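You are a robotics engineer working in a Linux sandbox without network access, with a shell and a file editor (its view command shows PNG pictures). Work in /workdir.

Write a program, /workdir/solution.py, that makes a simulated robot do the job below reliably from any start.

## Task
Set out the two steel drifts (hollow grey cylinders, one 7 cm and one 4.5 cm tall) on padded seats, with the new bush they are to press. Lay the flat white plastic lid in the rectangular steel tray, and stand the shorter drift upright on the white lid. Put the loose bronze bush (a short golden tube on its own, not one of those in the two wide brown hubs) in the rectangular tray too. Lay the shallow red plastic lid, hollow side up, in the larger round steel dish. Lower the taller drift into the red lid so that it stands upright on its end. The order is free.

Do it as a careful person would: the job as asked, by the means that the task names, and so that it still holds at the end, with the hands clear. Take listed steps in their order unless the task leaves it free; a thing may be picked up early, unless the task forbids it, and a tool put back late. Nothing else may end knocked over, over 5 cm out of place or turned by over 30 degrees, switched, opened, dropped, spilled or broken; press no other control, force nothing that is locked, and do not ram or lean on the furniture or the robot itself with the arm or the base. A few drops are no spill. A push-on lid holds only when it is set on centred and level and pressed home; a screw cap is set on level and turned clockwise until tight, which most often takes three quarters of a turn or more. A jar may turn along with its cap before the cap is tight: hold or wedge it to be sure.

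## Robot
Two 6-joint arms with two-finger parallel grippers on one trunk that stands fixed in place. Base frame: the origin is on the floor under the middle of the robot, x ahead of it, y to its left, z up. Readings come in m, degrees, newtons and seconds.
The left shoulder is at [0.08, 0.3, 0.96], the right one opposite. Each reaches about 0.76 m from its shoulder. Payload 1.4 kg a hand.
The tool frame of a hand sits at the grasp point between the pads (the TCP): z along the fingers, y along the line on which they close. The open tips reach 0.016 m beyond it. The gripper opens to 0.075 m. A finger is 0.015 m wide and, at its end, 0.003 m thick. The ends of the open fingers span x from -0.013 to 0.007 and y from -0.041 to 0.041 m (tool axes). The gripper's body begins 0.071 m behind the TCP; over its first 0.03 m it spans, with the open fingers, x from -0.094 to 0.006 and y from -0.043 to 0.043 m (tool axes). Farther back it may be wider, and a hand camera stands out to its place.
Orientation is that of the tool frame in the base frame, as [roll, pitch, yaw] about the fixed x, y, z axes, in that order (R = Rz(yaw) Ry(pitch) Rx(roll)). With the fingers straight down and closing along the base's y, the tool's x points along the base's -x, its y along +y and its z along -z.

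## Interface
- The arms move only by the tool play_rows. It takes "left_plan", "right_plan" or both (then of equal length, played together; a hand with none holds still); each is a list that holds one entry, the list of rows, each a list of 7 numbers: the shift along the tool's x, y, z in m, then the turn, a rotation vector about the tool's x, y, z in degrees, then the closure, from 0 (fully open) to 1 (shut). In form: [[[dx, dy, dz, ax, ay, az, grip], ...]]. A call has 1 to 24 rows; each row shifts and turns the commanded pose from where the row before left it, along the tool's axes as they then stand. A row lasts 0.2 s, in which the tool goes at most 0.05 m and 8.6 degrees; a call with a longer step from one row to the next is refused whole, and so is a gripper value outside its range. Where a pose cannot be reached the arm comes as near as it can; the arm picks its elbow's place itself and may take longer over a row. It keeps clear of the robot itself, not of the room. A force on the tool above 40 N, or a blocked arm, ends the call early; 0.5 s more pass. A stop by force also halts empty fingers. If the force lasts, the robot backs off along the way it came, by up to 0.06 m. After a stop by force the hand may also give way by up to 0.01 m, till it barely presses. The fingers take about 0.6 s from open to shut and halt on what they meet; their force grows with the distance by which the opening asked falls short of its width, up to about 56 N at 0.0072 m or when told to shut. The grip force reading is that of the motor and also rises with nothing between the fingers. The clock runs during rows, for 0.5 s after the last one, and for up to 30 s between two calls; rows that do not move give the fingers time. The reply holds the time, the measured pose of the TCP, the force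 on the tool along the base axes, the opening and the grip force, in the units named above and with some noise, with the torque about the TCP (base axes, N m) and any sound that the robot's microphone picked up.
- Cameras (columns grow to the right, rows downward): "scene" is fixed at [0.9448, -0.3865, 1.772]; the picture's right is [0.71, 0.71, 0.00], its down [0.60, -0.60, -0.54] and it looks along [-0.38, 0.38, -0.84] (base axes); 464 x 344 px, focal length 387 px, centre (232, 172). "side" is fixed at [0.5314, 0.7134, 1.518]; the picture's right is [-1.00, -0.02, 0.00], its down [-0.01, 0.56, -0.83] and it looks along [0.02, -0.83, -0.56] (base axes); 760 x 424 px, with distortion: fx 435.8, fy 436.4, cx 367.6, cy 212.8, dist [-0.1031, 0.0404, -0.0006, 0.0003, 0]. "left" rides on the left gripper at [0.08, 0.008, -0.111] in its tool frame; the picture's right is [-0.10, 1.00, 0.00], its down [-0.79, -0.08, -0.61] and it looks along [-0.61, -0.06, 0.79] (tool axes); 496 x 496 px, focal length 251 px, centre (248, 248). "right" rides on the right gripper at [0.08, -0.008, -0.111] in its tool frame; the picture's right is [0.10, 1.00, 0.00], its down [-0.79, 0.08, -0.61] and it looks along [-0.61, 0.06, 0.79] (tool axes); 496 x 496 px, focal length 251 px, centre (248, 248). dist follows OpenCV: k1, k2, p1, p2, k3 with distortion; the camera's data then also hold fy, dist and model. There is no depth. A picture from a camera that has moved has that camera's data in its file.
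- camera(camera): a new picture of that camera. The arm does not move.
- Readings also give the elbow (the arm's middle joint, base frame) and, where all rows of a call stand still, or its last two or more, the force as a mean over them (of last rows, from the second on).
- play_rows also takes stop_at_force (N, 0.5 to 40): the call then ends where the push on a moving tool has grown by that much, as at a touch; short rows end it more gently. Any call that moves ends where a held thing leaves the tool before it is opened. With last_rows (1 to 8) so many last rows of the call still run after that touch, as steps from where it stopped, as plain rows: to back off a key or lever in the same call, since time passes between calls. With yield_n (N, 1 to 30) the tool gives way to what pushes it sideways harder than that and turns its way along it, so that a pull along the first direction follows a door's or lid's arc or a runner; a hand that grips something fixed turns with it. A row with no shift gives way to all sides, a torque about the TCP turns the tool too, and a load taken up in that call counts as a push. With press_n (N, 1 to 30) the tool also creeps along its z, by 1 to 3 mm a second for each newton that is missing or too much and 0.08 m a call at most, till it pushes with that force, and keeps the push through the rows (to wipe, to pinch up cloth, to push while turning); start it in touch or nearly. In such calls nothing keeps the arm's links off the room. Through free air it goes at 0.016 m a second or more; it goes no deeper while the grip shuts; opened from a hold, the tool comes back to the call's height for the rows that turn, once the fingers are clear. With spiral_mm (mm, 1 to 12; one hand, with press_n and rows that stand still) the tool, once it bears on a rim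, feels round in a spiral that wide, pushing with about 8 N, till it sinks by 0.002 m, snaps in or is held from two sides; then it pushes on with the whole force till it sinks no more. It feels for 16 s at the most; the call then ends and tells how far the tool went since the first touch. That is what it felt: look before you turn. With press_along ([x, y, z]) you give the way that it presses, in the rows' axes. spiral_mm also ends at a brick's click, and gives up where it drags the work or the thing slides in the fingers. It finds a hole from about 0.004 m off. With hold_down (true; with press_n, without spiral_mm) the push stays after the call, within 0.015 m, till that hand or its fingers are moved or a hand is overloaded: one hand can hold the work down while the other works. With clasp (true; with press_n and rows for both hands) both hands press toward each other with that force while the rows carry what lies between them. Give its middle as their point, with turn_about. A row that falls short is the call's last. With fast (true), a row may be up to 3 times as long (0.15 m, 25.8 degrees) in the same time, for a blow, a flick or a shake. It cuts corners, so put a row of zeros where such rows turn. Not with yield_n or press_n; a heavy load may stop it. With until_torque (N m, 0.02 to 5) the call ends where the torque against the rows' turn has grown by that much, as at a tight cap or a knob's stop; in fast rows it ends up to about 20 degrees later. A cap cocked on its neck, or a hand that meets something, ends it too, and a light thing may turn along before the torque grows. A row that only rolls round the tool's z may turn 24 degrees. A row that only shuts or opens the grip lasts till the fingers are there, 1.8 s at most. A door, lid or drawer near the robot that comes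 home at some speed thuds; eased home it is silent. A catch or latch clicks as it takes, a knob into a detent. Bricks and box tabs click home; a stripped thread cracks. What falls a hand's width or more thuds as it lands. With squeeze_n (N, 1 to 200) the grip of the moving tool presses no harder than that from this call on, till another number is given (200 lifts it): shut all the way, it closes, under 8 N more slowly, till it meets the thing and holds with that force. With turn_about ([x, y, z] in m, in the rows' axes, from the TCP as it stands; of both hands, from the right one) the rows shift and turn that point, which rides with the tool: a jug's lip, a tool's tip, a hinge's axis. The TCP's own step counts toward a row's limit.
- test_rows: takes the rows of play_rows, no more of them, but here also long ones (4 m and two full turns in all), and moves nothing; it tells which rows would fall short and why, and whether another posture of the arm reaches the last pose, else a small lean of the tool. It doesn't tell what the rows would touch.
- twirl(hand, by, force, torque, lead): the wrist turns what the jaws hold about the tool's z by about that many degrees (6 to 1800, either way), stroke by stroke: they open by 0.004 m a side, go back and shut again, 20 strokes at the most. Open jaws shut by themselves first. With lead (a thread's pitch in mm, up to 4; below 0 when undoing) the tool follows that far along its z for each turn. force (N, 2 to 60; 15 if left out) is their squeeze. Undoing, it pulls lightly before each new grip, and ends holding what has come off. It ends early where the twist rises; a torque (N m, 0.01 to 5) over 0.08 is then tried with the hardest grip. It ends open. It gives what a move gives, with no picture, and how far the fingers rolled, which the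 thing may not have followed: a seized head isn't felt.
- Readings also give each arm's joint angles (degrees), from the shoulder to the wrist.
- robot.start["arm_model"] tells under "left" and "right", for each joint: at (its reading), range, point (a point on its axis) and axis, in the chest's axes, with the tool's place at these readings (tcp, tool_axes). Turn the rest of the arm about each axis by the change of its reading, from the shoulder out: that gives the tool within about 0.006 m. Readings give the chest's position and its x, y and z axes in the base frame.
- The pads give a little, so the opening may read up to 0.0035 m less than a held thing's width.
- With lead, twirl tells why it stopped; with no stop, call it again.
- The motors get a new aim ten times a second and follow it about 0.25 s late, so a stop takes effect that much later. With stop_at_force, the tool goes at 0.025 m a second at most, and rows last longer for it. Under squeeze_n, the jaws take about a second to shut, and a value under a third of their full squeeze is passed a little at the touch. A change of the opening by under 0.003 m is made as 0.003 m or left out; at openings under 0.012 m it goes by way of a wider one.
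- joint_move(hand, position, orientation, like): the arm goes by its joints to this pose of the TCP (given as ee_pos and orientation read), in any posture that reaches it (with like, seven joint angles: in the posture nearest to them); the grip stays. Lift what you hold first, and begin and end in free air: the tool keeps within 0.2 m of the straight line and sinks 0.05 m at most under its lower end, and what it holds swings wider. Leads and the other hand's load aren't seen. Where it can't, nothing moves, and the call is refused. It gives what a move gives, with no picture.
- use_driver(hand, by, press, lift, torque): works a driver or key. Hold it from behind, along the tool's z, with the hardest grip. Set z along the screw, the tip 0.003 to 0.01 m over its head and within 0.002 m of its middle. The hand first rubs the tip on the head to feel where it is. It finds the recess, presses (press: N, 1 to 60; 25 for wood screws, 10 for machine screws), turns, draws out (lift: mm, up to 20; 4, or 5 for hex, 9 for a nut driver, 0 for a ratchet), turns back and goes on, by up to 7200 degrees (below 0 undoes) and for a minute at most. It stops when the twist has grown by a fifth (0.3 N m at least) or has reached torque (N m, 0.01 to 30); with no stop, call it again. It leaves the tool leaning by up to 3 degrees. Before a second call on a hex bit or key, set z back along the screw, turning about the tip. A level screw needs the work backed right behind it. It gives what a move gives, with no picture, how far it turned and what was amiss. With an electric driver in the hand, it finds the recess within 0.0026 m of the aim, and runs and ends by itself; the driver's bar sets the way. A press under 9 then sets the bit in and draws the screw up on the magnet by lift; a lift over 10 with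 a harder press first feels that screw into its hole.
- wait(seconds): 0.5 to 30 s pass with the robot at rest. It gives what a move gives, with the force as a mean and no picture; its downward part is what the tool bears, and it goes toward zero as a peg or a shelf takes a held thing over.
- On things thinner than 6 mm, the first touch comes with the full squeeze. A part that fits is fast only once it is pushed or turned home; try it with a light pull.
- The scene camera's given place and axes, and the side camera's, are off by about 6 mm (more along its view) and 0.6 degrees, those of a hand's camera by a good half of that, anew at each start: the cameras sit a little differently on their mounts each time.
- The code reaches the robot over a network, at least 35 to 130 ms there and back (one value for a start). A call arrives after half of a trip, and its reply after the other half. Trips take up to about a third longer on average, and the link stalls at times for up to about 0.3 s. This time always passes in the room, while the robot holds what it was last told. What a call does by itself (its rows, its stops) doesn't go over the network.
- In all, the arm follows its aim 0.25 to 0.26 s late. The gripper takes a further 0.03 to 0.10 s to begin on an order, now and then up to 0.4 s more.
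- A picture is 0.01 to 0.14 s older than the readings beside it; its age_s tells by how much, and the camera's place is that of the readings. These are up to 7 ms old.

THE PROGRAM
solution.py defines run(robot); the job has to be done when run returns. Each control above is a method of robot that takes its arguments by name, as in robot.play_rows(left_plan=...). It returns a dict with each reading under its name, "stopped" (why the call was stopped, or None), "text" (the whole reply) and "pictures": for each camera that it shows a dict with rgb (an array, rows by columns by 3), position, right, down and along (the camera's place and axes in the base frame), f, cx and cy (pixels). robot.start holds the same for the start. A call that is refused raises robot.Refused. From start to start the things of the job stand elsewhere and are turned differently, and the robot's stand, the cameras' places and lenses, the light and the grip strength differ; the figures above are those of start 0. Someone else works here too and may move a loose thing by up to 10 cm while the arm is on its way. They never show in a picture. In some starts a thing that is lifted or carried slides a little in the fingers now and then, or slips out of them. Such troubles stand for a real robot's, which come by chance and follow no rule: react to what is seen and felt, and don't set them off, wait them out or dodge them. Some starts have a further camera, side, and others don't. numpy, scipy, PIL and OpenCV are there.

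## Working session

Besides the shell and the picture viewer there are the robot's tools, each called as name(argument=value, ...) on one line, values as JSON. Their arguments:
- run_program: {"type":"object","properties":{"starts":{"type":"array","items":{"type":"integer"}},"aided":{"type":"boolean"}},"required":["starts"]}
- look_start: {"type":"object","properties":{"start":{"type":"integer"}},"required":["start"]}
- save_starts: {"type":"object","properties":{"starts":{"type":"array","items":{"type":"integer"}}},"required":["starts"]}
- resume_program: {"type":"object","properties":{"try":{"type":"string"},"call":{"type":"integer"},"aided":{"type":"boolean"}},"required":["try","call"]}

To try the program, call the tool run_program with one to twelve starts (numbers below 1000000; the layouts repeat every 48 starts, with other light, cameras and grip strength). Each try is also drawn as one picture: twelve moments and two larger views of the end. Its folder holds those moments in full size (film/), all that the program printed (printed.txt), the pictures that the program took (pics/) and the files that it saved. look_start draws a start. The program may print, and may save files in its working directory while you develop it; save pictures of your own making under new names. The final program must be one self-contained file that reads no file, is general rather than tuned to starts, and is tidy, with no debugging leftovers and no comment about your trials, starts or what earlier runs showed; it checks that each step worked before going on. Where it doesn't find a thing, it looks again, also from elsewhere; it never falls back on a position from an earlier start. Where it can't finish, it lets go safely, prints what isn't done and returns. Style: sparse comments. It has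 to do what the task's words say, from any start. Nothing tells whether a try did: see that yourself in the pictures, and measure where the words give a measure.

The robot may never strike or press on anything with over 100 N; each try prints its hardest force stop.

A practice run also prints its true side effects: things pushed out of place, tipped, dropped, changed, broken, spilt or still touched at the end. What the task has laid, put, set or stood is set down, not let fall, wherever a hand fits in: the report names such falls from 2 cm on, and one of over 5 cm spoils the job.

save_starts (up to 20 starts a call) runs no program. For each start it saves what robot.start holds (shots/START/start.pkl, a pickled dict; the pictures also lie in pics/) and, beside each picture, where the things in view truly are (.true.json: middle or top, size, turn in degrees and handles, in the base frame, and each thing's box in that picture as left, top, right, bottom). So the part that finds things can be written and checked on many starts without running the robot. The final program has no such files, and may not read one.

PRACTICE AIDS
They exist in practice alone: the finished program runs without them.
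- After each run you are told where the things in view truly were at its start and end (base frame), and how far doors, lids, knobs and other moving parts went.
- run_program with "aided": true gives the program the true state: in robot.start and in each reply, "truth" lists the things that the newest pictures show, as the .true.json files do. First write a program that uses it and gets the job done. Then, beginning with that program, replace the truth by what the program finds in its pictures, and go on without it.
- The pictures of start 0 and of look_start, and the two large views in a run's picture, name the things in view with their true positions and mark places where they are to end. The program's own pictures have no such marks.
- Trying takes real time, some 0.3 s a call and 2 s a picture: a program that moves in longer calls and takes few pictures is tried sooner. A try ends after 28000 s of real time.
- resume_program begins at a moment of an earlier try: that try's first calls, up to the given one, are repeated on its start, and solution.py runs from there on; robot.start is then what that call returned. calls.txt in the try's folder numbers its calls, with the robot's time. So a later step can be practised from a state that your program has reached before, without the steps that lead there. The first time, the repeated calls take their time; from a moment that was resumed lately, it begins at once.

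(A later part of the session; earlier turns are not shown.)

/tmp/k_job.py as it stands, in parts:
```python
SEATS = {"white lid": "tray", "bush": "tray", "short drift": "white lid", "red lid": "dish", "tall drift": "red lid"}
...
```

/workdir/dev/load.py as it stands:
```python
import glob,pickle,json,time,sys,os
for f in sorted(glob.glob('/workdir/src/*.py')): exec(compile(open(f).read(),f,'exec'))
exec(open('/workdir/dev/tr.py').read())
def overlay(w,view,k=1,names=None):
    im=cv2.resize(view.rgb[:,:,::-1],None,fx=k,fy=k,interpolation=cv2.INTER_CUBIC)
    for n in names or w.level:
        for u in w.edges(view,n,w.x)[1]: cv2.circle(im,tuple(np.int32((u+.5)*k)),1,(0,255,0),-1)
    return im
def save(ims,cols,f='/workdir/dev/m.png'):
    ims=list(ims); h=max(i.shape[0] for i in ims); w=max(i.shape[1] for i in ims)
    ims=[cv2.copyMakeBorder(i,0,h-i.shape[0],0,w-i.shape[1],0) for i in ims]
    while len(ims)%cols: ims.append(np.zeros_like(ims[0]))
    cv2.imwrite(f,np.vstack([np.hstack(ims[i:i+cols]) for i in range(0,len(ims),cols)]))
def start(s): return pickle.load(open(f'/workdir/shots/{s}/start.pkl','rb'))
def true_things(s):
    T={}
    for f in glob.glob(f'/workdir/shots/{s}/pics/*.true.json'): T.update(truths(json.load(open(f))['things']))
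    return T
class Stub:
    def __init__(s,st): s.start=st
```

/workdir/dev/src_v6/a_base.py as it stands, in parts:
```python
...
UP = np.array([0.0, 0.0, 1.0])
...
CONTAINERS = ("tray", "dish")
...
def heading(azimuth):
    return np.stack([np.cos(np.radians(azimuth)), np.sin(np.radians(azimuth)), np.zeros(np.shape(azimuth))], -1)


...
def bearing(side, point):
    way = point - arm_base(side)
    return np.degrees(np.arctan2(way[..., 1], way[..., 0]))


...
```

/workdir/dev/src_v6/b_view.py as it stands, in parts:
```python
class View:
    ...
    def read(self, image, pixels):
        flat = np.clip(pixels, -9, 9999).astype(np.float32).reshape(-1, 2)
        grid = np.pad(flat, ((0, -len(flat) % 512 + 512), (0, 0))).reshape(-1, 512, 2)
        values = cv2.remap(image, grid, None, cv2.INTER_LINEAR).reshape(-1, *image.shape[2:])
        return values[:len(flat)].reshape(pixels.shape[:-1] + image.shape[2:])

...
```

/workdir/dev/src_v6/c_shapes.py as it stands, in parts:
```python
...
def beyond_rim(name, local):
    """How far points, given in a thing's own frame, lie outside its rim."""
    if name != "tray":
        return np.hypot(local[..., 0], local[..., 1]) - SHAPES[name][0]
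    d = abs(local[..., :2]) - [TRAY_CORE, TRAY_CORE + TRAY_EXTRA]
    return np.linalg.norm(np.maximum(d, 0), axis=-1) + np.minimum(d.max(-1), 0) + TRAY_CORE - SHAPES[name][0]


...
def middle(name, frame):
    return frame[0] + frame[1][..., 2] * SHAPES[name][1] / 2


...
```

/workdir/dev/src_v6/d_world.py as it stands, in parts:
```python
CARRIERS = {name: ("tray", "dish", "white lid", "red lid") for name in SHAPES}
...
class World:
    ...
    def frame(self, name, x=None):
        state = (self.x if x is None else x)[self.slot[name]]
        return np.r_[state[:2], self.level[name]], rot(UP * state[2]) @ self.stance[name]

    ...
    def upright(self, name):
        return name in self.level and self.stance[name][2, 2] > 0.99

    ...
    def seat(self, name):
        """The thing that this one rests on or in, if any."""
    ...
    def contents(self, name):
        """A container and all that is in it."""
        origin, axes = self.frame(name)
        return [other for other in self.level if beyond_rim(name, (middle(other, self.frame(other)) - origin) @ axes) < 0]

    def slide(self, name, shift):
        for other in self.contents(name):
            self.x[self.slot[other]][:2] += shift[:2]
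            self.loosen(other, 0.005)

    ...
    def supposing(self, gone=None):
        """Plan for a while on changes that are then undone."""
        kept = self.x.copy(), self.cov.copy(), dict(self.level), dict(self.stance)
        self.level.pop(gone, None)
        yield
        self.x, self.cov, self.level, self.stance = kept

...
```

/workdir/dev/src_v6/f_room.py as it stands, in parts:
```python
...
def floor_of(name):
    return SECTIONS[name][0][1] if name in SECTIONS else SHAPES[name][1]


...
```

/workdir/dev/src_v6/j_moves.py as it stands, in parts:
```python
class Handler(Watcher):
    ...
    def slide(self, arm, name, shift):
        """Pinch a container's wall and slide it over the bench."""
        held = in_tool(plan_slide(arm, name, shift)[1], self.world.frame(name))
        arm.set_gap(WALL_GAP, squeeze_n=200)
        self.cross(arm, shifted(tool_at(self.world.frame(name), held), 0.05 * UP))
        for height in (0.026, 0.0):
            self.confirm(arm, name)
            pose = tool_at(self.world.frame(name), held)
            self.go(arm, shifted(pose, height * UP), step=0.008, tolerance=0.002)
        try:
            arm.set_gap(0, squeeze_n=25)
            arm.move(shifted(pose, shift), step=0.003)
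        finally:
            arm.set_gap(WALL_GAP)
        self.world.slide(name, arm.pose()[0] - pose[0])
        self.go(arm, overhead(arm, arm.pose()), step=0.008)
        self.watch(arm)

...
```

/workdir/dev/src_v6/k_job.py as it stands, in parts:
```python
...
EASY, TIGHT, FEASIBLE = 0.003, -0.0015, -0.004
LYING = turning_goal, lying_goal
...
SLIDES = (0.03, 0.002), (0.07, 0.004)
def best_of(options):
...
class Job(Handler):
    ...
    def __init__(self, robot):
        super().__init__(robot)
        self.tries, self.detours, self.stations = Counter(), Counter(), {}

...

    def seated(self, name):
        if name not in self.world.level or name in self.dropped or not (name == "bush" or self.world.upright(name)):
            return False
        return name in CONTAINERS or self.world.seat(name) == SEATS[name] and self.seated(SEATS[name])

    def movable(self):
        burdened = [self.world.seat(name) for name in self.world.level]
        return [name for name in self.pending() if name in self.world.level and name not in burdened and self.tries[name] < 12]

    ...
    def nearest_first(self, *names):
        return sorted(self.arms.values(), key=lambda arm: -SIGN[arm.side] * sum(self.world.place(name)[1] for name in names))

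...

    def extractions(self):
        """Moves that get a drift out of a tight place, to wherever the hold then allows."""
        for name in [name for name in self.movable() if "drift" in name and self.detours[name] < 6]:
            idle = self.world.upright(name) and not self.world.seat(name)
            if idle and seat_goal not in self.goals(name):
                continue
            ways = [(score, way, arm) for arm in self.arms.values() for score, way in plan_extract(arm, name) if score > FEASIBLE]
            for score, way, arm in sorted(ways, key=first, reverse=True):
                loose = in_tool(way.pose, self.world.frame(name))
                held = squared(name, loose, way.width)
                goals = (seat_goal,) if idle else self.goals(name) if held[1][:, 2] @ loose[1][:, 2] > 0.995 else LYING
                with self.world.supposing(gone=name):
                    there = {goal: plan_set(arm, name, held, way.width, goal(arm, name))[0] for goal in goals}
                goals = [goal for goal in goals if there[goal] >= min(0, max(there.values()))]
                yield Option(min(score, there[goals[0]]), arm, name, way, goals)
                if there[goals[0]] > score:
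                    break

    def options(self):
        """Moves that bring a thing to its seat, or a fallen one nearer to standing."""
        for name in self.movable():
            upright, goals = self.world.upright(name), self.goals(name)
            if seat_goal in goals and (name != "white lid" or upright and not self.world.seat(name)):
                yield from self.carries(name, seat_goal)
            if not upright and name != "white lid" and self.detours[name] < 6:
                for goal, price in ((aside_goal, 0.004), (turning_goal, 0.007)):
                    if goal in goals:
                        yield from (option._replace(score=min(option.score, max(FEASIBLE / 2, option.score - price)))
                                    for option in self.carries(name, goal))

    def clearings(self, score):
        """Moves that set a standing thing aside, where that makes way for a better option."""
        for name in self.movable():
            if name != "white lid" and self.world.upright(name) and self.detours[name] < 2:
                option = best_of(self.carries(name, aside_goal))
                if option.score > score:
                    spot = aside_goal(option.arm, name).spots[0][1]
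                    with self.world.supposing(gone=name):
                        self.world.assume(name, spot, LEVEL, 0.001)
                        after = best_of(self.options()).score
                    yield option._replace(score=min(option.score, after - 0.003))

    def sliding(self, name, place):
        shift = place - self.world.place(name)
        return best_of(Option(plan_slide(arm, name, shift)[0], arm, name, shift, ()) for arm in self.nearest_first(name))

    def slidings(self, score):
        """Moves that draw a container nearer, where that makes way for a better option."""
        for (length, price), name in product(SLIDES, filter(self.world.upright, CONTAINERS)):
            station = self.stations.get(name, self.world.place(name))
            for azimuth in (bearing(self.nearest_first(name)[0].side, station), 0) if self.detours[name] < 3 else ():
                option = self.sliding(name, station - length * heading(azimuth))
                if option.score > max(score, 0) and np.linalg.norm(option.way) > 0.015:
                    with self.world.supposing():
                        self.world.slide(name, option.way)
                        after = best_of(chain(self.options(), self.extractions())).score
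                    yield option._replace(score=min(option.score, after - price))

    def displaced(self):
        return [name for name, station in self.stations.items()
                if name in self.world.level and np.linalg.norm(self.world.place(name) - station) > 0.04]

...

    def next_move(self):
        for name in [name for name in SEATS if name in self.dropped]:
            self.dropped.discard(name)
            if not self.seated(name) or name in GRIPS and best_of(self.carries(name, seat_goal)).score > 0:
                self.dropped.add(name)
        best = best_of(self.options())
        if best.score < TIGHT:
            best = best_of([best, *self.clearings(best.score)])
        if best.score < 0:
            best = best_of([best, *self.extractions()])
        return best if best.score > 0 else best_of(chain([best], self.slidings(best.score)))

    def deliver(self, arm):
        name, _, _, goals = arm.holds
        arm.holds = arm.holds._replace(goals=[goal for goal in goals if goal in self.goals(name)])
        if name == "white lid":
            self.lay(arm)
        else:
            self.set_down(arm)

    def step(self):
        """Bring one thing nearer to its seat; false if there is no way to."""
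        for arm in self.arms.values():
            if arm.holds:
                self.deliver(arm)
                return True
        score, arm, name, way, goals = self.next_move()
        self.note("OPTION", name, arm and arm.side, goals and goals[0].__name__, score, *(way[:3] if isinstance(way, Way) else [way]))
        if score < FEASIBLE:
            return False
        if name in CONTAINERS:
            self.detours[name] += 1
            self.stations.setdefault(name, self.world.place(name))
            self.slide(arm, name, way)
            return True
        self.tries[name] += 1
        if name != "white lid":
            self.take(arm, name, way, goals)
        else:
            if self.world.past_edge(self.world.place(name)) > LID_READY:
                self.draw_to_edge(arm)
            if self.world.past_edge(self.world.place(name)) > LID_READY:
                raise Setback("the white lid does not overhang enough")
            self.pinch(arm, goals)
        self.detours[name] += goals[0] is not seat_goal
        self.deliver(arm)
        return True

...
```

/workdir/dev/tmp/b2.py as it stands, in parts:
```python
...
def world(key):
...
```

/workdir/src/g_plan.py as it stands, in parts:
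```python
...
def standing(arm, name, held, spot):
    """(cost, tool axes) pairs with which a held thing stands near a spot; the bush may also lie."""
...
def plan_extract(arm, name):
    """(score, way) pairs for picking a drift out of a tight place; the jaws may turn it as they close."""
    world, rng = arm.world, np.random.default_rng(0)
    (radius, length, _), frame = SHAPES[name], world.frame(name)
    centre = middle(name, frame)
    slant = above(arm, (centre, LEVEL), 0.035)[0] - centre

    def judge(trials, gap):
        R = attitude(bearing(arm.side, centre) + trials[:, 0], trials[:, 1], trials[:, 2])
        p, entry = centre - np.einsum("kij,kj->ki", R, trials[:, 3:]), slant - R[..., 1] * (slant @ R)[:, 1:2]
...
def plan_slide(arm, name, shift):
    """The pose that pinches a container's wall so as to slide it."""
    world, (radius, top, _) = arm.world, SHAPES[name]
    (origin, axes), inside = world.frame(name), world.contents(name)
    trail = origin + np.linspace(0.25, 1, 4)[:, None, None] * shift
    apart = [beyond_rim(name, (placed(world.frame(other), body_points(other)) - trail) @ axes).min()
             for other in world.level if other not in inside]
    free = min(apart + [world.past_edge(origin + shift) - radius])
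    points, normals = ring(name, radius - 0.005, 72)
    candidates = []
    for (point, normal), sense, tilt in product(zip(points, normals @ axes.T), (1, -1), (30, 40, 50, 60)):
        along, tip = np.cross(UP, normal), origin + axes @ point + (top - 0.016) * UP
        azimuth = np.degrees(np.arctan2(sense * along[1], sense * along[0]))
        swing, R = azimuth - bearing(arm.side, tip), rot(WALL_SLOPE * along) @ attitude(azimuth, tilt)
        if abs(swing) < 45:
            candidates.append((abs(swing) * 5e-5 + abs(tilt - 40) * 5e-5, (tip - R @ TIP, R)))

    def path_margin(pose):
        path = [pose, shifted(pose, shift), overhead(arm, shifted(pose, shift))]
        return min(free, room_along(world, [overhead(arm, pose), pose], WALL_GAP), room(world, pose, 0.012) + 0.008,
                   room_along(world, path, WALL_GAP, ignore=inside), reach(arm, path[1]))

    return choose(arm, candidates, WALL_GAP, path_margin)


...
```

run_program(starts=[314,315,316,317,318,319,320,321,322,323], aided=true)

```text
start 314: the program ran to its end; ended at 393 s after 238 calls; force stops 0; side effects: none; picture: runs/036_start314/film.png
truly, at the start (base frame, m): tub lid middle [0.533, -0.208, 0.902], turned 177.0 degrees; steel parts tray top [0.68, -0.13, 0.902], turned -90.0 degrees; bush drift middle [0.522, -0.079, 0.922], turned 156.0 degrees; spare bronze bush middle [0.54, -0.13, 0.91], turned -90.0 degrees; red lid middle [0.66, 0.277, 0.906], turned -162.0 degrees; dish top [0.686, 0.075, 0.914], turned -91.0 degrees; bush drift middle [0.523, 0.179, 0.935], turned 59.0 degrees; red lid top [0.66, 0.277, 0.904], turned -162.0 degrees; hex key middle [0.654, -0.484, 0.902], turned -175.0 degrees; steel parts tray middle [0.68,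 -0.13, 0.928], turned -90.0 degrees; steel parts dish middle [0.686, 0.075, 0.921], turned -91.0 degrees; ring pliers middle [0.794, -0.478, 0.906], turned -90.0 degrees; pliers handle middle [0.781, -0.526, 0.906], turned to -0.0 degrees (shut 0.0, open 24.0); funnel middle [0.83, 0.19, 0.962], turned -90.0 degrees
truly, at the end (base frame, m): tub lid middle [0.7, -0.103, 0.906], turned -162.0 degrees; steel parts tray top [0.68, -0.13, 0.902], turned -90.0 degrees; bush drift middle [0.704, -0.103, 0.931], turned 147.0 degrees; spare bronze bush middle [0.693, -0.175, 0.914], turned -176.0 degrees; red lid middle [0.694, 0.072, 0.92], turned -134.0 degrees; dish top [0.686, 0.075, 0.914], turned -91.0 degrees; bush drift middle [0.692, 0.073, 0.953], turned 54.0 degrees; red lid top [0.694, 0.072, 0.918], turned -134.0 degrees; hex key middle [0.654, -0.484, 0.902], turned -175.0 degrees; steel parts tray middle [0.68, -0.13, 0.928], turned -90.0 degrees; steel parts dish middle [0.686, 0.075, 0.921], turned -91.0 degrees
truly, parts that move: pliers handle turns from 0 (shut) to 24 (open) degrees: -0 at the start, -0 to -0 on the way, -0 at the end; test key slides from 0 (shut) to 2 (open) mm: -0 at the start, -0 to -0 on the way, -0 at the end; tester on key slides from 0 (shut) to 2 (open) mm: -0 at the start, -0 to -0 on the way, -0 at the end; bath heat key slides from 0 (shut) to 2 (open) mm: -0 at the start, -0 to -0 on the way, -0 at the end; bath start key slides from 0 (shut) to 2 (open) mm: -0 at the start, -0 to -0 on the way, -0 at the end
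Setback: the left hand was stopped (harness drop).
pending []

start 315: the program ran to its end; ended at 396 s after 246 calls; force stops 0; side effects: none; picture: runs/036_start315/film.png
truly, at the start (base frame, m): tub lid middle [0.58, -0.23, 0.902], turned 159.0 degrees; steel parts tray top [0.73, -0.13, 0.902], turned -90.0 degrees; bush drift middle [0.582, 0.021, 0.922], turned -114.0 degrees; spare bronze bush middle [0.59, -0.13, 0.91], turned -90.0 degrees; red lid middle [0.606, 0.284, 0.906], turned 171.0 degrees; dish top [0.73, 0.09, 0.914], turned -90.0 degrees; bush drift middle [0.619, 0.083, 0.935], turned -121.0 degrees; red lid top [0.606, 0.284, 0.904], turned 171.0 degrees; hex key middle [0.704, -0.484, 0.902], turned -175.0 degrees; steel parts tray middle [0.73, -0.13, 0.928], turned -90.0 degrees; steel parts dish middle [0.73, 0.09, 0.921], turned -90.0 degrees
truly, at the end (base frame, m): tub lid middle [0.749, -0.101, 0.906], turned 165.0 degrees; steel parts tray top [0.73, -0.13, 0.902], turned -90.0 degrees; bush drift middle [0.744, -0.094, 0.931], turned -128.0 degrees; spare bronze bush middle [0.731, -0.161, 0.914], turned -104.0 degrees; red lid middle [0.734, 0.089, 0.92], turned 163.0 degrees; dish top [0.73, 0.09, 0.914], turned -90.0 degrees; bush drift middle [0.734, 0.09, 0.953], turned -117.0 degrees; red lid top [0.734, 0.089, 0.918], turned 163.0 degrees; hex key middle [0.704, -0.484, 0.902], turned -175.0 degrees; steel parts tray middle [0.73, -0.13, 0.928], turned -90.0 degrees; steel parts dish middle [0.73, 0.09, 0.921], turned -90.0 degrees
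truly, parts that move: pliers handle turns from 0 (shut) to 24 (open) degrees: -0 at the start, -0 to -0 on the way, -0 at the end; test key slides from 0 (shut) to 2 (open) mm: -0 at the start, -0 to -0 on the way, -0 at the end; tester on key slides from 0 (shut) to 2 (open) mm: -0 at the start, -0 to -0 on the way, -0 at the end; bath heat key slides from 0 (shut) to 2 (open) mm: -0 at the start, -0 to -0 on the way, -0 at the end
Setback: the left hand was stopped (harness drop).
pending []

start 316: the program ran to its end; ended at 336 s after 198 calls; force stops 0; side effects: red lid was dropped, not set down; red lid was let fall 6 cm into its place; picture: runs/036_start316/film.png
truly, at the start (base frame, m): tub lid middle [0.578, -0.276, 0.902], turned -10.0 degrees; steel parts tray top [0.73, -0.18, 0.902], turned -90.0 degrees; bush drift middle [0.564, -0.118, 0.922], turned -172.0 degrees; spare bronze bush middle [0.59, -0.18, 0.91], turned -90.0 degrees; red lid middle [0.64, 0.218, 0.906], turned -116.0 degrees; dish top [0.717, 0.043, 0.914], turned 173.0 degrees; bush drift middle [0.56, 0.031, 0.935], turned -140.0 degrees; red lid top [0.64, 0.218, 0.904], turned -116.0 degrees; steel parts tray middle [0.73, -0.18, 0.928], turned -90.0 degrees; hex key middle [0.704, -0.534, 0.902], turned -175.0 degrees; steel parts dish middle [0.717, 0.043, 0.921], turned 173.0 degrees
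truly, at the end (base frame, m): tub lid middle [0.75, -0.144, 0.906], turned -10.0 degrees; steel parts tray top [0.73, -0.18, 0.902], turned -90.0 degrees; bush drift middle [0.741, -0.138, 0.931], turned -178.0 degrees; spare bronze bush middle [0.728, -0.215, 0.914], turned -110.0 degrees; red lid middle [0.707, 0.063, 0.92], turned -129.0 degrees; dish top [0.717, 0.043, 0.914], turned 173.0 degrees; bush drift middle [0.712, 0.059, 0.953], turned -128.0 degrees; red lid top [0.707, 0.063, 0.918], turned -129.0 degrees; steel parts tray middle [0.73, -0.18, 0.928], turned -90.0 degrees; hex key middle [0.704, -0.534, 0.902], turned -175.0 degrees
truly, parts that move: pliers handle turns from 0 (shut) to 24 (open) degrees: -0 at the start, -0 to -0 on the way, -0 at the end; test key slides from 0 (shut) to 2 (open) mm: -0 at the start, -0 to -0 on the way, -0 at the end; tester on key slides from 0 (shut) to 2 (open) mm: -0 at the start, -0 to -0 on the way, -0 at the end; bath heat key slides from 0 (shut) to 2 (open) mm: -0 at the start, -0 to -0 on the way, -0 at the end; bath start key slides from 0 (shut) to 2 (open) mm: -0 at the start, -0 to -0 on the way, -0 at the end
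Setback: the left hand was stopped (harness drop).
pending []

start 317: the program ran to its end; ended at 459 s after 264 calls; force stops 0; side effects: none; picture: runs/036_start317/film.png
truly, at the start (base frame, m): tub lid middle [0.533, -0.235, 0.902], turned -87.0 degrees; steel parts tray top [0.68, -0.13, 0.902], turned -90.0 degrees; bush drift middle [0.564, 0.04, 0.922], turned 8.0 degrees; spare bronze bush middle [0.54, -0.13, 0.91], turned -90.0 degrees; red lid middle [0.651, 0.261, 0.906], turned -146.0 degrees; dish top [0.68, 0.09, 0.914], turned -90.0 degrees; bush drift middle [0.529, 0.099, 0.935], turned 135.0 degrees; red lid top [0.651, 0.261, 0.904], turned -146.0 degrees; hex key middle [0.654, -0.484, 0.902], turned -175.0 degrees; steel parts tray middle [0.68, -0.13, 0.928], turned -90.0 degrees; steel parts dish middle [0.68, 0.09, 0.921], turned -90.0 degrees; ring pliers middle [0.794, -0.478, 0.906], turned -90.0 degrees; funnel middle [0.83, 0.19, 0.962], turned -90.0 degrees; pliers handle middle [0.781, -0.526, 0.906], turned to -0.0 degrees (shut 0.0, open 24.0)
truly, at the end (base frame, m): tub lid middle [0.697, -0.106, 0.906], turned -73.0 degrees; steel parts tray top [0.68, -0.13, 0.902], turned -90.0 degrees; bush drift middle [0.694, -0.105, 0.931], turned -48.0 degrees; spare bronze bush middle [0.681, -0.175, 0.914], turned -120.0 degrees; red lid middle [0.693, 0.081, 0.92], turned 127.0 degrees; dish top [0.68, 0.089, 0.914], turned -90.0 degrees; bush drift middle [0.698, 0.08, 0.953], turned 139.0 degrees; red lid top [0.693, 0.081, 0.918], turned 127.0 degrees; hex key middle [0.654, -0.484, 0.902], turned -175.0 degrees; steel parts tray middle [0.68, -0.13, 0.928], turned -90.0 degrees; steel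 parts dish middle [0.68, 0.089, 0.921], turned -90.0 degrees
truly, parts that move: pliers handle turns from 0 (shut) to 24 (open) degrees: -0 at the start, -0 to -0 on the way, -0 at the end; test key slides from 0 (shut) to 2 (open) mm: -0 at the start, -0 to -0 on the way, -0 at the end; tester on key slides from 0 (shut) to 2 (open) mm: -0 at the start, -0 to -0 on the way, -0 at the end; bath heat key slides from 0 (shut) to 2 (open) mm: -0 at the start, -0 to -0 on the way, -0 at the end; bath start key slides from 0 (shut) to 2 (open) mm: -0 at the start, -0 to -0 on the way, -0 at the end
Setback: the left hand was stopped (harness drop).
Setback: the red lid is not between the fingers.
pending []

start 318: the program ran to its end; ended at 471 s after 274 calls; force stops 0; side effects: none; picture: runs/036_start318/film.png
truly, at the start (base frame, m): tub lid middle [0.582, -0.213, 0.902], turned 10.0 degrees; steel parts tray top [0.73, -0.08, 0.902], turned -90.0 degrees; bush drift middle [0.593, 0.134, 0.922], turned 4.0 degrees; spare bronze bush middle [0.59, -0.08, 0.91], turned -90.0 degrees; red lid middle [0.7, 0.339, 0.906], turned -38.0 degrees; dish top [0.713, 0.116, 0.914], turned 100.0 degrees; bush drift middle [0.551, 0.187, 0.935], turned -86.0 degrees; red lid top [0.7, 0.339, 0.904], turned -38.0 degrees; hex key middle [0.704, -0.434, 0.902], turned -175.0 degrees; steel parts dish middle [0.713, 0.116, 0.921], turned 100.0 degrees; steel parts tray middle [0.73, -0.08, 0.928], turned -90.0 degrees; ring pliers middle [0.844, -0.428, 0.906], turned -90.0 degrees
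truly, at the end (base frame, m): tub lid middle [0.743, -0.044, 0.906], turned 29.0 degrees; steel parts tray top [0.729, -0.08, 0.902], turned -90.0 degrees; bush drift middle [0.736, -0.053, 0.931], turned -14.0 degrees; spare bronze bush middle [0.725, -0.115, 0.914], turned -104.0 degrees; red lid middle [0.714, 0.114, 0.92], turned -12.0 degrees; dish top [0.713, 0.116, 0.914], turned 100.0 degrees; bush drift middle [0.718, 0.114, 0.953], turned -106.0 degrees; red lid top [0.714, 0.114, 0.918], turned -12.0 degrees; hex key middle [0.704, -0.434, 0.902], turned -175.0 degrees; steel parts dish middle [0.713, 0.116, 0.921], turned 100.0 degrees
truly, parts that move: pliers handle turns from 0 (shut) to 24 (open) degrees: -0 at the start, -0 to -0 on the way, -0 at the end; test key slides from 0 (shut) to 2 (open) mm: -0 at the start, -0 to -0 on the way, -0 at the end; tester on key slides from 0 (shut) to 2 (open) mm: -0 at the start, -0 to -0 on the way, -0 at the end; bath heat key slides from 0 (shut) to 2 (open) mm: -0 at the start, -0 to -0 on the way, -0 at the end; bath start key slides from 0 (shut) to 2 (open) mm: -0 at the start, -0 to -0 on the way, -0 at the end
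Setback: the white lid does not overhang enough.
Setback: the left hand was stopped (harness drop).
pending []

start 319: the program ran to its end; ended at 530 s after 266 calls; force stops 0; side effects: red lid was dropped, not set down; spare bush was dropped, not set down; spare bronze bush was let fall 6 cm into its place; red lid was let fall 7 cm into its place; picture: runs/036_start319/film.png
truly, at the start (base frame, m): tub lid middle [0.584, -0.238, 0.902], turned -103.0 degrees; steel parts tray top [0.73, -0.13, 0.902], turned -90.0 degrees; bush drift middle [0.606, -0.078, 0.922], turned -134.0 degrees; spare bronze bush middle [0.59, -0.13, 0.91], turned -90.0 degrees; red lid middle [0.609, 0.218, 0.906], turned -83.0 degrees; dish top [0.73, 0.09, 0.914], turned -90.0 degrees; bush drift middle [0.603, 0.026, 0.935], turned 15.0 degrees; red lid top [0.609, 0.218, 0.904], turned -83.0 degrees; hex key middle [0.704, -0.484, 0.902], turned -175.0 degrees; steel parts tray middle [0.73, -0.13, 0.928], turned -90.0 degrees; steel parts dish middle [0.73, 0.09, 0.921], turned -90.0 degrees
truly, at the end (base frame, m): tub lid middle [0.75, -0.103, 0.906], turned -86.0 degrees; steel parts tray top [0.73, -0.13, 0.902], turned -90.0 degrees; bush drift middle [0.737, -0.12, 0.931], turned 115.0 degrees; spare bronze bush middle [0.685, -0.098, 0.914], turned 83.0 degrees; red lid middle [0.71, 0.105, 0.92], turned -105.0 degrees; dish top [0.73, 0.09, 0.914], turned -90.0 degrees; bush drift middle [0.706, 0.107, 0.953], turned -5.0 degrees; red lid top [0.71, 0.105, 0.918], turned -105.0 degrees; hex key middle [0.704, -0.484, 0.902], turned -175.0 degrees; steel parts tray middle [0.73, -0.13, 0.928], turned -90.0 degrees
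truly, parts that move: pliers handle turns from 0 (shut) to 24 (open) degrees: -0 at the start, -0 to -0 on the way, -0 at the end; test key slides from 0 (shut) to 2 (open) mm: -0 at the start, -0 to -0 on the way, -0 at the end; tester on key slides from 0 (shut) to 2 (open) mm: -0 at the start, -0 to -0 on the way, -0 at the end; bath heat key slides from 0 (shut) to 2 (open) mm: -0 at the start, -0 to -0 on the way, -0 at the end
Setback: the right hand was stopped (stopped in row 10 (right hand): the held thing left the tool; the commanded pose is now the measured one).
Setback: the right hand was stopped (stopped in row 5 (right hand): the held thing left the tool; the commanded pose is now the measured one).
Setback: the left hand was stopped (harness drop).
pending []

start 320: the program ran to its end; ended at 377 s after 232 calls; force stops 0; side effects: red lid was let fall 3 cm into its place; picture: runs/036_start320/film.png
truly, at the start (base frame, m): tub lid middle [0.527, -0.21, 0.902], turned 103.0 degrees; steel parts tray top [0.68, -0.13, 0.902], turned -90.0 degrees; bush drift middle [0.542, -0.005, 0.922], turned -11.0 degrees; spare bronze bush middle [0.54, -0.13, 0.91], turned -90.0 degrees; red lid middle [0.59, 0.314, 0.906], turned 118.0 degrees; dish top [0.675, 0.161, 0.914], turned 89.0 degrees; bush drift middle [0.527, 0.147, 0.935], turned 27.0 degrees; red lid top [0.59, 0.314, 0.904], turned 118.0 degrees; steel parts dish middle [0.675, 0.161, 0.921], turned 89.0 degrees; hex key middle [0.654, -0.484, 0.902], turned -175.0 degrees; steel parts tray middle [0.68, -0.13, 0.928], turned -90.0 degrees; ring pliers middle [0.794, -0.478, 0.906], turned -90.0 degrees; pliers handle middle [0.781, -0.526, 0.906], turned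 to -0.0 degrees (shut 0.0, open 24.0); funnel middle [0.83, 0.19, 0.962], turned -90.0 degrees
truly, at the end (base frame, m): tub lid middle [0.699, -0.103, 0.906], turned 117.0 degrees; steel parts tray top [0.68, -0.13, 0.902], turned -90.0 degrees; bush drift middle [0.704, -0.096, 0.931], turned -25.0 degrees; spare bronze bush middle [0.673, -0.172, 0.914], turned -121.0 degrees; red lid middle [0.672, 0.181, 0.92], turned 91.0 degrees; dish top [0.675, 0.161, 0.914], turned 89.0 degrees; bush drift middle [0.676, 0.183, 0.953], turned 34.0 degrees; red lid top [0.672, 0.181, 0.918], turned 91.0 degrees; hex key middle [0.654, -0.484, 0.902], turned -175.0 degrees; steel parts dish middle [0.675, 0.161, 0.921], turned 89.0 degrees; steel parts tray middle [0.68, -0.13, 0.928], turned -90.0 degrees
truly, parts that move: pliers handle turns from 0 (shut) to 24 (open) degrees: -0 at the start, -0 to -0 on the way, -0 at the end; test key slides from 0 (shut) to 2 (open) mm: -0 at the start, -0 to -0 on the way, -0 at the end; tester on key slides from 0 (shut) to 2 (open) mm: -0 at the start, -0 to -0 on the way, -0 at the end; bath heat key slides from 0 (shut) to 2 (open) mm: -0 at the start, -0 to -0 on the way, -0 at the end; bath start key slides from 0 (shut) to 2 (open) mm: -0 at the start, -0 to -0 on the way, -0 at the end
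Setback: the right hand was stopped (stopped in row 4 (right hand): the held thing left the tool; the commanded pose is now the measured one).
Setback: the left hand was stopped (harness drop).
pending []

start 321: the program ran to its end; ended at 473 s after 285 calls; force stops 0; side effects: none; picture: runs/036_start321/film.png
truly, at the start (base frame, m): tub lid middle [0.518, -0.133, 0.902], turned 90.0 degrees; steel parts tray top [0.68, -0.03, 0.902], turned -90.0 degrees; bush drift middle [0.56, 0.049, 0.922], turned 72.0 degrees; spare bronze bush middle [0.54, -0.03, 0.91], turned -90.0 degrees; red lid middle [0.546, 0.308, 0.906], turned -113.0 degrees; dish top [0.68, 0.19, 0.914], turned -90.0 degrees; bush drift middle [0.571, 0.177, 0.935], turned 5.0 degrees; red lid top [0.546, 0.308, 0.904], turned -113.0 degrees; steel parts dish middle [0.68, 0.19, 0.921], turned -90.0 degrees; ring pliers middle [0.794, -0.378, 0.906], turned -90.0 degrees; steel parts tray middle [0.68, -0.03, 0.928], turned -90.0 degrees; pliers handle middle [0.781, -0.426, 0.906], turned to -0.0 degrees (shut 0.0, open 24.0); funnel middle [0.83, 0.29, 0.962], turned -90.0 degrees
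truly, at the end (base frame, m): tub lid middle [0.7, -0.006, 0.906], turned 125.0 degrees; steel parts tray top [0.68, -0.03, 0.902], turned -90.0 degrees; bush drift middle [0.7, -0.011, 0.931], turned 80.0 degrees; spare bronze bush middle [0.681, -0.068, 0.914], turned -124.0 degrees; red lid middle [0.702, 0.186, 0.92], turned 145.0 degrees; dish top [0.68, 0.19, 0.914], turned -90.0 degrees; bush drift middle [0.696, 0.19, 0.953], turned 4.0 degrees; red lid top [0.702, 0.186, 0.918], turned 145.0 degrees; hex key middle [0.654, -0.384, 0.902], turned -175.0 degrees; steel parts dish middle [0.68, 0.19, 0.921], turned -90.0 degrees; steel parts tray middle [0.68, -0.03, 0.928], turned -90.0 degrees; ring pliers middle [0.794, -0.378, 0.906], turned -90.0 degrees
truly, parts that move: pliers handle turns from 0 (shut) to 24 (open) degrees: -0 at the start, -0 to -0 on the way, -0 at the end; test key slides from 0 (shut) to 2 (open) mm: -0 at the start, -0 to -0 on the way, -0 at the end; tester on key slides from 0 (shut) to 2 (open) mm: -0 at the start, -0 to -0 on the way, -0 at the end; bath heat key slides from 0 (shut) to 2 (open) mm: -0 at the start, -0 to -0 on the way, -0 at the end
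Setback: the white lid is not where it was.
Setback: the left hand was stopped (stopped in row 4 (left hand): the held thing left the tool; the commanded pose is now the measured one).
Setback: the left hand was stopped (harness drop).
pending []

start 322: the program ran to its end; ended at 400 s after 239 calls; force stops 0; side effects: none; picture: runs/036_start322/film.png
truly, at the start (base frame, m): tub lid middle [0.535, -0.274, 0.902], turned -83.0 degrees; steel parts tray top [0.68, -0.13, 0.902], turned -90.0 degrees; bush drift middle [0.535, -0.064, 0.922], turned -70.0 degrees; spare bronze bush middle [0.54, -0.13, 0.91], turned -90.0 degrees; red lid middle [0.544, 0.311, 0.906], turned -161.0 degrees; dish top [0.653, 0.114, 0.914], turned -172.0 degrees; bush drift middle [0.547, -0.002, 0.935], turned -74.0 degrees; red lid top [0.544, 0.311, 0.904], turned -161.0 degrees; steel parts dish middle [0.653, 0.114, 0.921], turned -172.0 degrees; ring pliers middle [0.794, -0.478, 0.906], turned -90.0 degrees; clutch drum middle [0.671, -0.809, 0.94], turned -90.0 degrees; funnel middle [0.83, 0.19, 0.962], turned -90.0 degrees; pliers handle middle [0.781, -0.526, 0.906], turned to -0.0 degrees (shut 0.0, open 24.0)
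truly, at the end (base frame, m): tub lid middle [0.702, -0.097, 0.906], turned -99.0 degrees; steel parts tray top [0.681, -0.13, 0.902], turned -90.0 degrees; bush drift middle [0.707, -0.092, 0.931], turned -86.0 degrees; spare bronze bush middle [0.673, -0.168, 0.914], turned -104.0 degrees; red lid middle [0.66, 0.111, 0.92], turned -137.0 degrees; dish top [0.653, 0.114, 0.914], turned -172.0 degrees; bush drift middle [0.665, 0.111, 0.953], turned -60.0 degrees; red lid top [0.66, 0.111, 0.918], turned -137.0 degrees; steel parts dish middle [0.653, 0.114, 0.921], turned -172.0 degrees
truly, parts that move: pliers handle turns from 0 (shut) to 24 (open) degrees: -0 at the start, -0 to -0 on the way, -0 at the end; test key slides from 0 (shut) to 2 (open) mm: -0 at the start, -0 to -0 on the way, -0 at the end; tester on key slides from 0 (shut) to 2 (open) mm: -0 at the start, -0 to -0 on the way, -0 at the end; bath heat key slides from 0 (shut) to 2 (open) mm: -0 at the start, -0 to -0 on the way, -0 at the end
Setback: the left hand was stopped (harness drop).
pending []

start 323: the program ran to its end; ended at 379 s after 244 calls; force stops 0; side effects: none; picture: runs/036_start323/film.png
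truly, at the start (base frame, m): tub lid middle [0.532, -0.274, 0.902], turned -179.0 degrees; steel parts tray top [0.68, -0.13, 0.902], turned -90.0 degrees; bush drift middle [0.524, -0.019, 0.922], turned -46.0 degrees; spare bronze bush middle [0.54, -0.13, 0.91], turned -90.0 degrees; red lid middle [0.532, 0.313, 0.906], turned -42.0 degrees; dish top [0.68, 0.09, 0.914], turned -90.0 degrees; bush drift middle [0.55, 0.066, 0.935], turned 128.0 degrees; red lid top [0.532, 0.313, 0.904], turned -42.0 degrees; hex key middle [0.654, -0.484, 0.902], turned -175.0 degrees; steel parts tray middle [0.68, -0.13, 0.928], turned -90.0 degrees; steel parts dish middle [0.68, 0.09, 0.921], turned -90.0 degrees; ring pliers middle [0.794, -0.478, 0.906], turned -90.0 degrees; pliers handle middle [0.781, -0.526, 0.906], turned to -0.0 degrees (shut 0.0, open 24.0); funnel middle [0.83, 0.19, 0.962], turned -90.0 degrees
truly, at the end (base frame, m): tub lid middle [0.697, -0.097, 0.906], turned -165.0 degrees; steel parts tray top [0.68, -0.13, 0.902], turned -90.0 degrees; bush drift middle [0.699, -0.095, 0.931], turned -57.0 degrees; spare bronze bush middle [0.682, -0.164, 0.914], turned -104.0 degrees; red lid middle [0.681, 0.09, 0.92], turned -52.0 degrees; dish top [0.68, 0.09, 0.914], turned -90.0 degrees; bush drift middle [0.681, 0.092, 0.953], turned 134.0 degrees; red lid top [0.681, 0.09, 0.918], turned -52.0 degrees; hex key middle [0.654, -0.484, 0.902], turned -175.0 degrees; steel parts tray middle [0.68, -0.13, 0.928], turned -90.0 degrees; steel parts dish middle [0.68, 0.09, 0.921], turned -90.0 degrees
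truly, parts that move: pliers handle turns from 0 (shut) to 24 (open) degrees: -0 at the start, -0 to -0 on the way, -0 at the end; test key slides from 0 (shut) to 2 (open) mm: -0 at the start, -0 to -0 on the way, -0 at the end; tester on key slides from 0 (shut) to 2 (open) mm: -0 at the start, -0 to -0 on the way, -0 at the end; bath heat key slides from 0 (shut) to 2 (open) mm: -0 at the start, -0 to -0 on the way, -0 at the end; bath start key slides from 0 (shut) to 2 (open) mm: -0 at the start, -0 to -0 on the way, -0 at the end
Setback: the left hand was stopped (harness drop).
pending []
```

```bash
cd /workdir; python3 - <<'E'
def sub(f,a,b):
    s=open(f).read(); assert s.count(a)==1,(f,a,s.count(a)); open(f,'w').write(s.replace(a,b))
sub('src/d_world.py','''        """A container and all that is in it."""
        origin, axes = self.frame(name)
        return [other for other in self.level if beyond_rim(name, (middle(other, self.frame(other)) - origin) @ axes) < 0]
''','''        """A hollow thing and all that is in it."""
        origin, axes = self.frame(name)
        return [name] + [other for other in self.level if name in CARRIERS[other]
                         and beyond_rim(name, (middle(other, self.frame(other)) - origin) @ axes) < 0]
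''')
sub('src/g_plan.py','''"""The pose that pinches a container's wall so as to slide it."""''','''"""The pose that pinches the wall of a hollow thing so as to slide it."""''')
sub('src/g_plan.py','''for other in world.level if other not in inside]''','''for other in world.level if other not in (*inside, *CARRIERS[name])]''')
sub('src/g_plan.py','''origin + axes @ point + (top - 0.016) * UP''','''origin + axes @ point + max(top - 0.016, floor_of(name) + 0.002) * UP''')
sub('src/g_plan.py','''"""(score, way) pairs for picking a drift out of a tight place;''','''"""(score, way) pairs for picking a drift or the bush out of a tight place;''')
sub('src/j_moves.py','''"""Pinch a container's wall and slide it over the bench."""''','''"""Pinch the wall of a hollow thing and slide it."""''')
f='src/k_job.py'
sub(f,'''    def extractions(self):
        """Moves that get a drift out of a tight place, to wherever the hold then allows."""
        for name in [name for name in self.movable() if "drift" in name and self.detours[name] < 6]:''','''    def extractions(self, names):
        """Moves that get a thing out of a tight place, to wherever the hold then allows."""
        for name in [name for name in names if "lid" not in name and self.detours[name] < 6]:''')
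sub(f,'''                goals = (seat_goal,) if idle else self.goals(name) if held[1][:, 2] @ loose[1][:, 2] > 0.995 else LYING
''','''                turns = name != "bush" and held[1][:, 2] @ loose[1][:, 2] < 0.995
                goals = (seat_goal,) if idle else LYING if turns else self.goals(name)
''')
sub(f,'''    def options(self):
        """Moves that bring a thing to its seat, or a fallen one nearer to standing."""
        for name in self.movable():''','''    def options(self, names):
        """Moves that bring a thing to its seat, or a fallen one nearer to standing."""
        for name in names:''')
sub(f,'def clearings(self, score):','def clearings(self, names, score):')
sub(f,'after = best_of(self.options()).score','after = best_of(self.options(names)).score')
s=open(f).read()
a=s.index('    def slidings(self, score):'); b=s.index('    def displaced(self):')
s=s[:a]+'''    def slide_aims(self, names):
        """The (thing, place, price) triples worth sliding to: the red lid mid-dish, or a container nearer."""
        if "red lid" in names and self.world.upright("red lid") and self.world.seat("red lid") == "dish":
            yield "red lid", np.r_[self.world.place("dish")[:2], self.world.level["red lid"]], 0.001
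        for (length, price), name in product(SLIDES, filter(self.world.upright, CONTAINERS)):
            station = self.stations.get(name, self.world.place(name))
            for azimuth in (bearing(self.nearest_first(name)[0].side, station), 0):
                yield name, station - length * heading(azimuth), price

    def slidings(self, names, score):
        """Moves that slide a thing, where that makes way for a better option."""
        for name, place, price in self.slide_aims(names):
            if self.slides[name] < 3 and np.linalg.norm(place - self.world.place(name)) > 0.01:
                option = self.sliding(name, place)
                if option.score > max(score, FEASIBLE if name in SEATS else 0):
                    with self.world.supposing():
                        self.world.slide(name, option.way)
                        after = best_of(chain(self.options(names), self.extractions(names))).score
                    yield option._replace(score=min(option.score, after - price))

'''+s[b:]
a=s.index('    def next_move(self):'); b=s.index('    def deliver(self, arm):')
s=s[:a]+'''    def best_move(self, names):
        best = best_of(self.options(names))
        if best.score < TIGHT:
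            best = best_of([best, *self.clearings(names, best.score)])
        if best.score < 0:
            best = best_of([best, *self.extractions(names)])
        return best if best.score > 0 else best_of(chain([best], self.slidings(names, best.score)))

    def next_move(self):
        """A thing that fell onto its seat is set down anew first, if a hand can get at it."""
        for name in [name for name in self.movable() if name in self.dropped and self.in_place(name)]:
            best = self.best_move([name])
            if best.score >= FEASIBLE:
                return best
            self.dropped.discard(name)
        return self.best_move(self.movable())

'''+s[b:]
open(f,'w').write(s)
sub(f,'''    def seated(self, name):
        if name not in self.world.level or name in self.dropped or not (name == "bush" or self.world.upright(name)):
            return False
        return name in CONTAINERS or self.world.seat(name) == SEATS[name] and self.seated(SEATS[name])
''','''    def in_place(self, name):
        if name not in self.world.level or not (name == "bush" or self.world.upright(name)):
            return False
        return name in CONTAINERS or self.world.seat(name) == SEATS[name] and self.seated(SEATS[name])

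    def seated(self, name):
        return self.in_place(name) and name not in self.dropped
''')
sub(f,'self.tries, self.detours, self.stations = Counter(), Counter(), {}','self.tries, self.detours, self.slides, self.stations = Counter(), Counter(), Counter(), {}')
sub(f,'''        if name in CONTAINERS:
            self.detours[name] += 1
            self.stations.setdefault(name, self.world.place(name))
            self.slide(arm, name, way)
''','''        if not goals:
            self.slides[name] += 1
            if name in CONTAINERS:
                self.stations.setdefault(name, self.world.place(name))
            self.slide(arm, name, way)
''')
E
cat /tmp/b2.py; cat /tmp/t9.py; grep -E "OPTION|SETBACK|SURVEY" runs/036_start3{16,19,20}/out.txt | grep -A2 SETBACK | cut -c1-170
```

```text
# planning benchmark on the worlds found by b1
exec(open('/tmp/t10.py').read().split("if __name__")[0])
KEYS='021_23_225 021_25_307 021_27_279 021_29_261 025_35_200 026_0_213 026_12_198 026_14_197 026_2_211 026_36_210 026_6_129 026_8_195 026_9_169 021_23_123 021_27_125 021_29_140 026_12_127 026_14_125 026_20_127 026_36_141 026_8_125'.split()
def world(key):
    v=pickle.load(open(f'/tmp/cs/{key}.w','rb')); w.level={}; w.x=v.x.copy(); w.cov=v.cov.copy(); w.level=dict(v.level); w.stance=dict(v.stance); w.edge=v.edge
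    T=pickle.load(open(f'/tmp/cs/{key}.pkl','rb'))[1][-1][2]['known']; off=(w.place('dish')-T['dish'][0])*[1,1,0]
    nm='tall drift' if KEYS.index(key)<13 else 'short drift'; tr,di=w.place('tray'),w.place('dish')
    if nm=='tall drift':
        r=T['red lid'][3]+off if np.linalg.norm((T['red lid'][3]-di)[:2])<.05 else None
        if r is not None: w.assume('red lid',resting(w,'red lid',r,LEVEL),LEVEL,.001)
        else: w.assume('red lid',np.array([tr[0]-.1,.33,BENCH]),LEVEL,.001)
        for k,p in (('white lid',tr+[.012,.027,0]),('bush',tr+[-.01,-.045,0]),('short drift',tr+[.01,.027,0])): w.assume(k,resting(w,k,p.copy(),LEVEL),LEVEL,.001)
    else:
        for k in ('red lid','tall drift'): w.assume(k,resting(w,k,di.copy(),LEVEL),LEVEL,.001)
    j.detours.clear(); j.dropped={nm}; return nm
_nm=j.next_move
def nm_():
    o=_nm(); j.dropped.discard(o.name); return o
j.next_move=nm_
if sys.argv[0].endswith('b2.py'):
  for key in (sys.argv[2:] or KEYS)[int(sys.argv[1])::2]:
    t0=time.time(); nm=world(key); f=w.frame(nm); c=middle(nm,f); a=f[1][:,2]; s='%s %s az%d t%d'%(nm[:2],np.round(c-w.place(('tray','dish')[nm[0]=='t']),3)[:2],np.degrees(np.arctan2(a[1],a[0])),np.degrees(np.arccos(a[2].clip(-1,1)))); x=w.place('tray')[0]
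    out,ok=sim(); print(key,'OK ' if ok else 'BAD','%.2f'%x,s,' | '.join(out),'%.0fs'%(time.time()-t0),flush=True)
exec(open('/tmp/syn.py').read())
j=Job(Stub(st)); w=j.world; A=j.arms
for s in eval(sys.argv[2])[int(sys.argv[1])::2]:
    T=layout(s); out=[]; t0=time.time(); j.detours.clear(); j.stations={}
    for _ in range(9):
        if not j.pending(): break
        o=j.next_move()
        if o.score<FEASIBLE: out.append('STUCK %.1f'%(o.score*1e3)); break
        if o.name in CONTAINERS:
            j.detours[o.name]+=1; j.stations.setdefault(o.name,w.place(o.name)); w.slide(o.name,o.way); out.append('SLIDE %s%s %s %.1f'%(o.name,o.arm.side[0],o.way[:2],o.score*1e3)); continue
        n=o.name; g=o.goals[0](o.arm,n)
        if n=='white lid': spot,ax=min(g.spots,key=first)[1],LEVEL; e=''
        else:
            held=in_tool(o.way.pose,w.frame(n))
            with w.supposing(gone=n): s2,p=plan_set(o.arm,n,held,o.way.width,o.goals[0](o.arm,n))
            spot=placed(p,load_points(n,held)).mean(0); ax=LEVEL; e='/%d'%round(tilt_of(o.way.pose[1]))+('g' if o.way.gap-o.way.width<GRIPS[n].take-.001 else '')
        w.assume(n,resting(w,n,spot,ax),ax,.0005); j.detours[n]+=o.goals[0] is not seat_goal
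        out.append('%s%s%s %.1f%s'%(n[:2],o.arm.side[0].upper(),'' if o.goals[0] is seat_goal else '*',o.score*1e3,e))
    print('%2d'%s,T['tray'][0][:2],' | '.join(out),'%.0fs'%(time.time()-t0),flush=True)
runs/036_start316/out.txt:#148 SETBACK the left hand was stopped (harness drop)
runs/036_start316/out.txt:SURVEY 161 tr19(-2,-7) di18(-2,-8) ta31(-0,-8) wh9(-1,-5) bu33(-5,-6) sh24(-5,-5) re28(-3,-6) missing []
runs/036_start316/out.txt:#161 OPTION tall drift left seat_goal 0.0095 [0.554 0.026 0.957] az-29 t61 0.0750 0.0320
--
runs/036_start319/out.txt:#78 SETBACK the right hand was stopped (stopped in row 10 (right hand): the held thing left the tool; the commanded pose is now the measured one
runs/036_start319/out.txt:SURVEY 90 tr22(0,8) di18(1,8) re37(-0,9) sh30(0,8) ta31(-0,7) wh19(1,7) bu20(-1,8) missing []
runs/036_start319/out.txt:#90 OPTION short drift right seat_goal 0.0055 [ 0.601 -0.073  0.936] az23 t61 0.0750 0.0360
runs/036_start319/out.txt:#108 SETBACK the right hand was stopped (stopped in row 5 (right hand): the held thing left the tool; the commanded pose is now the measured one
runs/036_start319/out.txt:SURVEY 124 tr29(-1,9) di19(0,8) re46(-0,8) ta32(-0,6) wh21(1,7) bu20(-1,8) sh24(-1,7)T90/90 missing []
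runs/036_start319/out.txt:#124 OPTION red lid left seat_goal 0.0060 [0.602 0.227 0.918] az-8 t49 0.0750 0.0680
runs/036_start319/out.txt:#139 SETBACK the left hand was stopped (harness drop)
runs/036_start319/out.txt:SURVEY 152 tr23(1,9) di17(2,7) ta33(2,8) wh14(3,6) bu20(0,8) sh14(-2,6)T90/90 re29(1,8) missing []
runs/036_start319/out.txt:#152 OPTION tall drift left seat_goal 0.0094 [0.6   0.034 0.958] az14 t58 0.0750 0.0320
--
runs/036_start320/out.txt:#76 SETBACK the right hand was stopped (stopped in row 4 (right hand): the held thing left the tool; the commanded pose is now the measured one)
runs/036_start320/out.txt:SURVEY 91 tr26(5,-5) di18(5,-6) re30(5,-6) sh32(6,-7) ta24(6,-7) wh14(2,-7) bu62(5,-8) missing []
runs/036_start320/out.txt:#91 OPTION bush right seat_goal 0.0092 [ 0.546 -0.158  0.923] az16 t49 0.0550 0.0280
--
runs/036_start320/out.txt:#179 SETBACK the left hand was stopped (harness drop)
runs/036_start320/out.txt:SURVEY 192 tr24(8,-6) di19(5,-6) ta23(5,-7) wh8(3,-5) bu26(4,-6) sh30(4,-6) re34(3,-6) missing []
runs/036_start320/out.txt:#192 OPTION tall drift left seat_goal 0.0102 [0.529 0.141 0.959] az-19 t49 0.0750 0.0320
```

```bash
cd /workdir; cat /tmp/syn.py; cat /tmp/t10.py
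```

```text
exec(open('/workdir/dev/load.py').read())
np.set_printoptions(precision=3,suppress=True,linewidth=200)
st=start(0); w=World(st); A={s:Arm(Stub(st),w,s) for s in SIGN}
def layout(s):
    T=true_things(s); w.level={}
    for n,t in T.items(): w.assume(n,t[0],rot(UP*t[1]),.0005)
    w.edge={'left':(0,T['tray'][0][0]-.195)}; return T
def br(p): return 'None' if p is None else '%s az%.0f t%.0f'%(np.round(p[0],3),np.degrees(np.arctan2(p[1][1,2],p[1][0,2])),tilt_of(p[1]))
exec(open('/tmp/syn.py').read())
j=Job(Stub(st)); w=j.world; A=j.arms
def sim(maxn=8):
    out=[]; j.stations={}
    for _ in range(maxn):
        if not j.pending():
            for n in j.displaced(): out.append('BACK %.1f'%(1e3*max(j.sliding(n,j.stations[n]+k*unit(w.place(n)-j.stations[n])).score for k in (.01,.025))))
            return out,True
        o=j.next_move()
        if o.score<FEASIBLE: out.append('STUCK %.1f'%(o.score*1e3)); return out,False
        if o.name in CONTAINERS:
            j.detours[o.name]+=1; j.stations.setdefault(o.name,w.place(o.name)); w.slide(o.name,o.way); out.append('SLIDE %s%s %s %.1f'%(o.name,o.arm.side[0],o.way[:2],o.score*1e3)); continue
        n=o.name; g=o.goals[0](o.arm,n)
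        if n=='white lid': spot,ax=min(g.spots,key=first)[1],LEVEL; e=''
        else:
            h0=in_tool(o.way.pose,w.frame(n)); held=squared(n,h0,o.way.width); sk=np.degrees(np.arccos(min(1,h0[1][:,2]@held[1][:,2])))
            for G in o.goals:
                with w.supposing(gone=n): s2,p=plan_set(o.arm,n,held,o.way.width,G(o.arm,n))
                if s2>-.006: break
            o=o._replace(goals=(G,))
            spot=placed(p,load_points(n,held)).mean(0); x,y,z=p[1]@held[1][:,2]; ax=LEVEL if abs(z)>.7 else tipped(np.degrees(np.arctan2(y,x)),90)
            e='/psi%d t%d'%(round(tilt_of(held[1].T)),round(tilt_of(o.way.pose[1])))+(' ends' if o.way.width>2*SHAPES[n][0] else '')+(' sk%d'%sk if sk>1 else '')+(' g' if o.way.gap-o.way.width<.015 else '')
        w.assume(n,resting(w,n,spot,ax),ax,.0005); j.detours[n]+=o.goals[0] is not seat_goal
        out.append('%s%s %s %.1f%s'%(n[:2],o.arm.side[0].upper(),o.goals[0].__name__[:4],o.score*1e3,e))
    return out,False
if __name__=='__main__':
  for s in eval(sys.argv[1]):
    rng=np.random.default_rng(s); T=layout(s); t0=time.time(); j.detours.clear(); n=('short drift','tall drift')[s%2]; home=w.place(n)
    tr,di=w.place('tray'),w.place('dish')
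    for k,p in (('white lid',tr+[.012,.027,0]),('bush',tr+[-.01,-.045,0]),('short drift',tr+[.01,.027,0]),('red lid',di),('tall drift',di)):
        if k!=n: w.assume(k,resting(w,k,p.copy(),LEVEL),LEVEL,.001)
    del w.level[n]
    while True:
        ax=tipped(rng.uniform(0,360),90); end=w.place(SEATS[n]); sp=home+(end-home)*rng.uniform(0,1)+rng.normal(size=3)*.025
        o=resting(w,n,sp,ax); pts=o+np.vstack([body_points(n),body_points(n)*[1,1,0]+[0,0,SHAPES[n][1]/2]])@ax.T
        if clearance(w,pts+.0015*UP)>0 and w.past_edge(sp)>.015 and (sys.argv[2]=='in')==(w.surface(sp,n)>BENCH): break
    w.assume(n,o,ax,.001); F=(np.degrees(np.arctan2(-ax[1,2],-ax[0,2])))
    out,ok=sim()
    print('%2d'%s,'OK ' if ok else 'BAD',n[:2],tr[:2],np.round(sp[:2],2),'F%d'%F,' | '.join(out),'%.0fs'%(time.time()-t0),flush=True)
```

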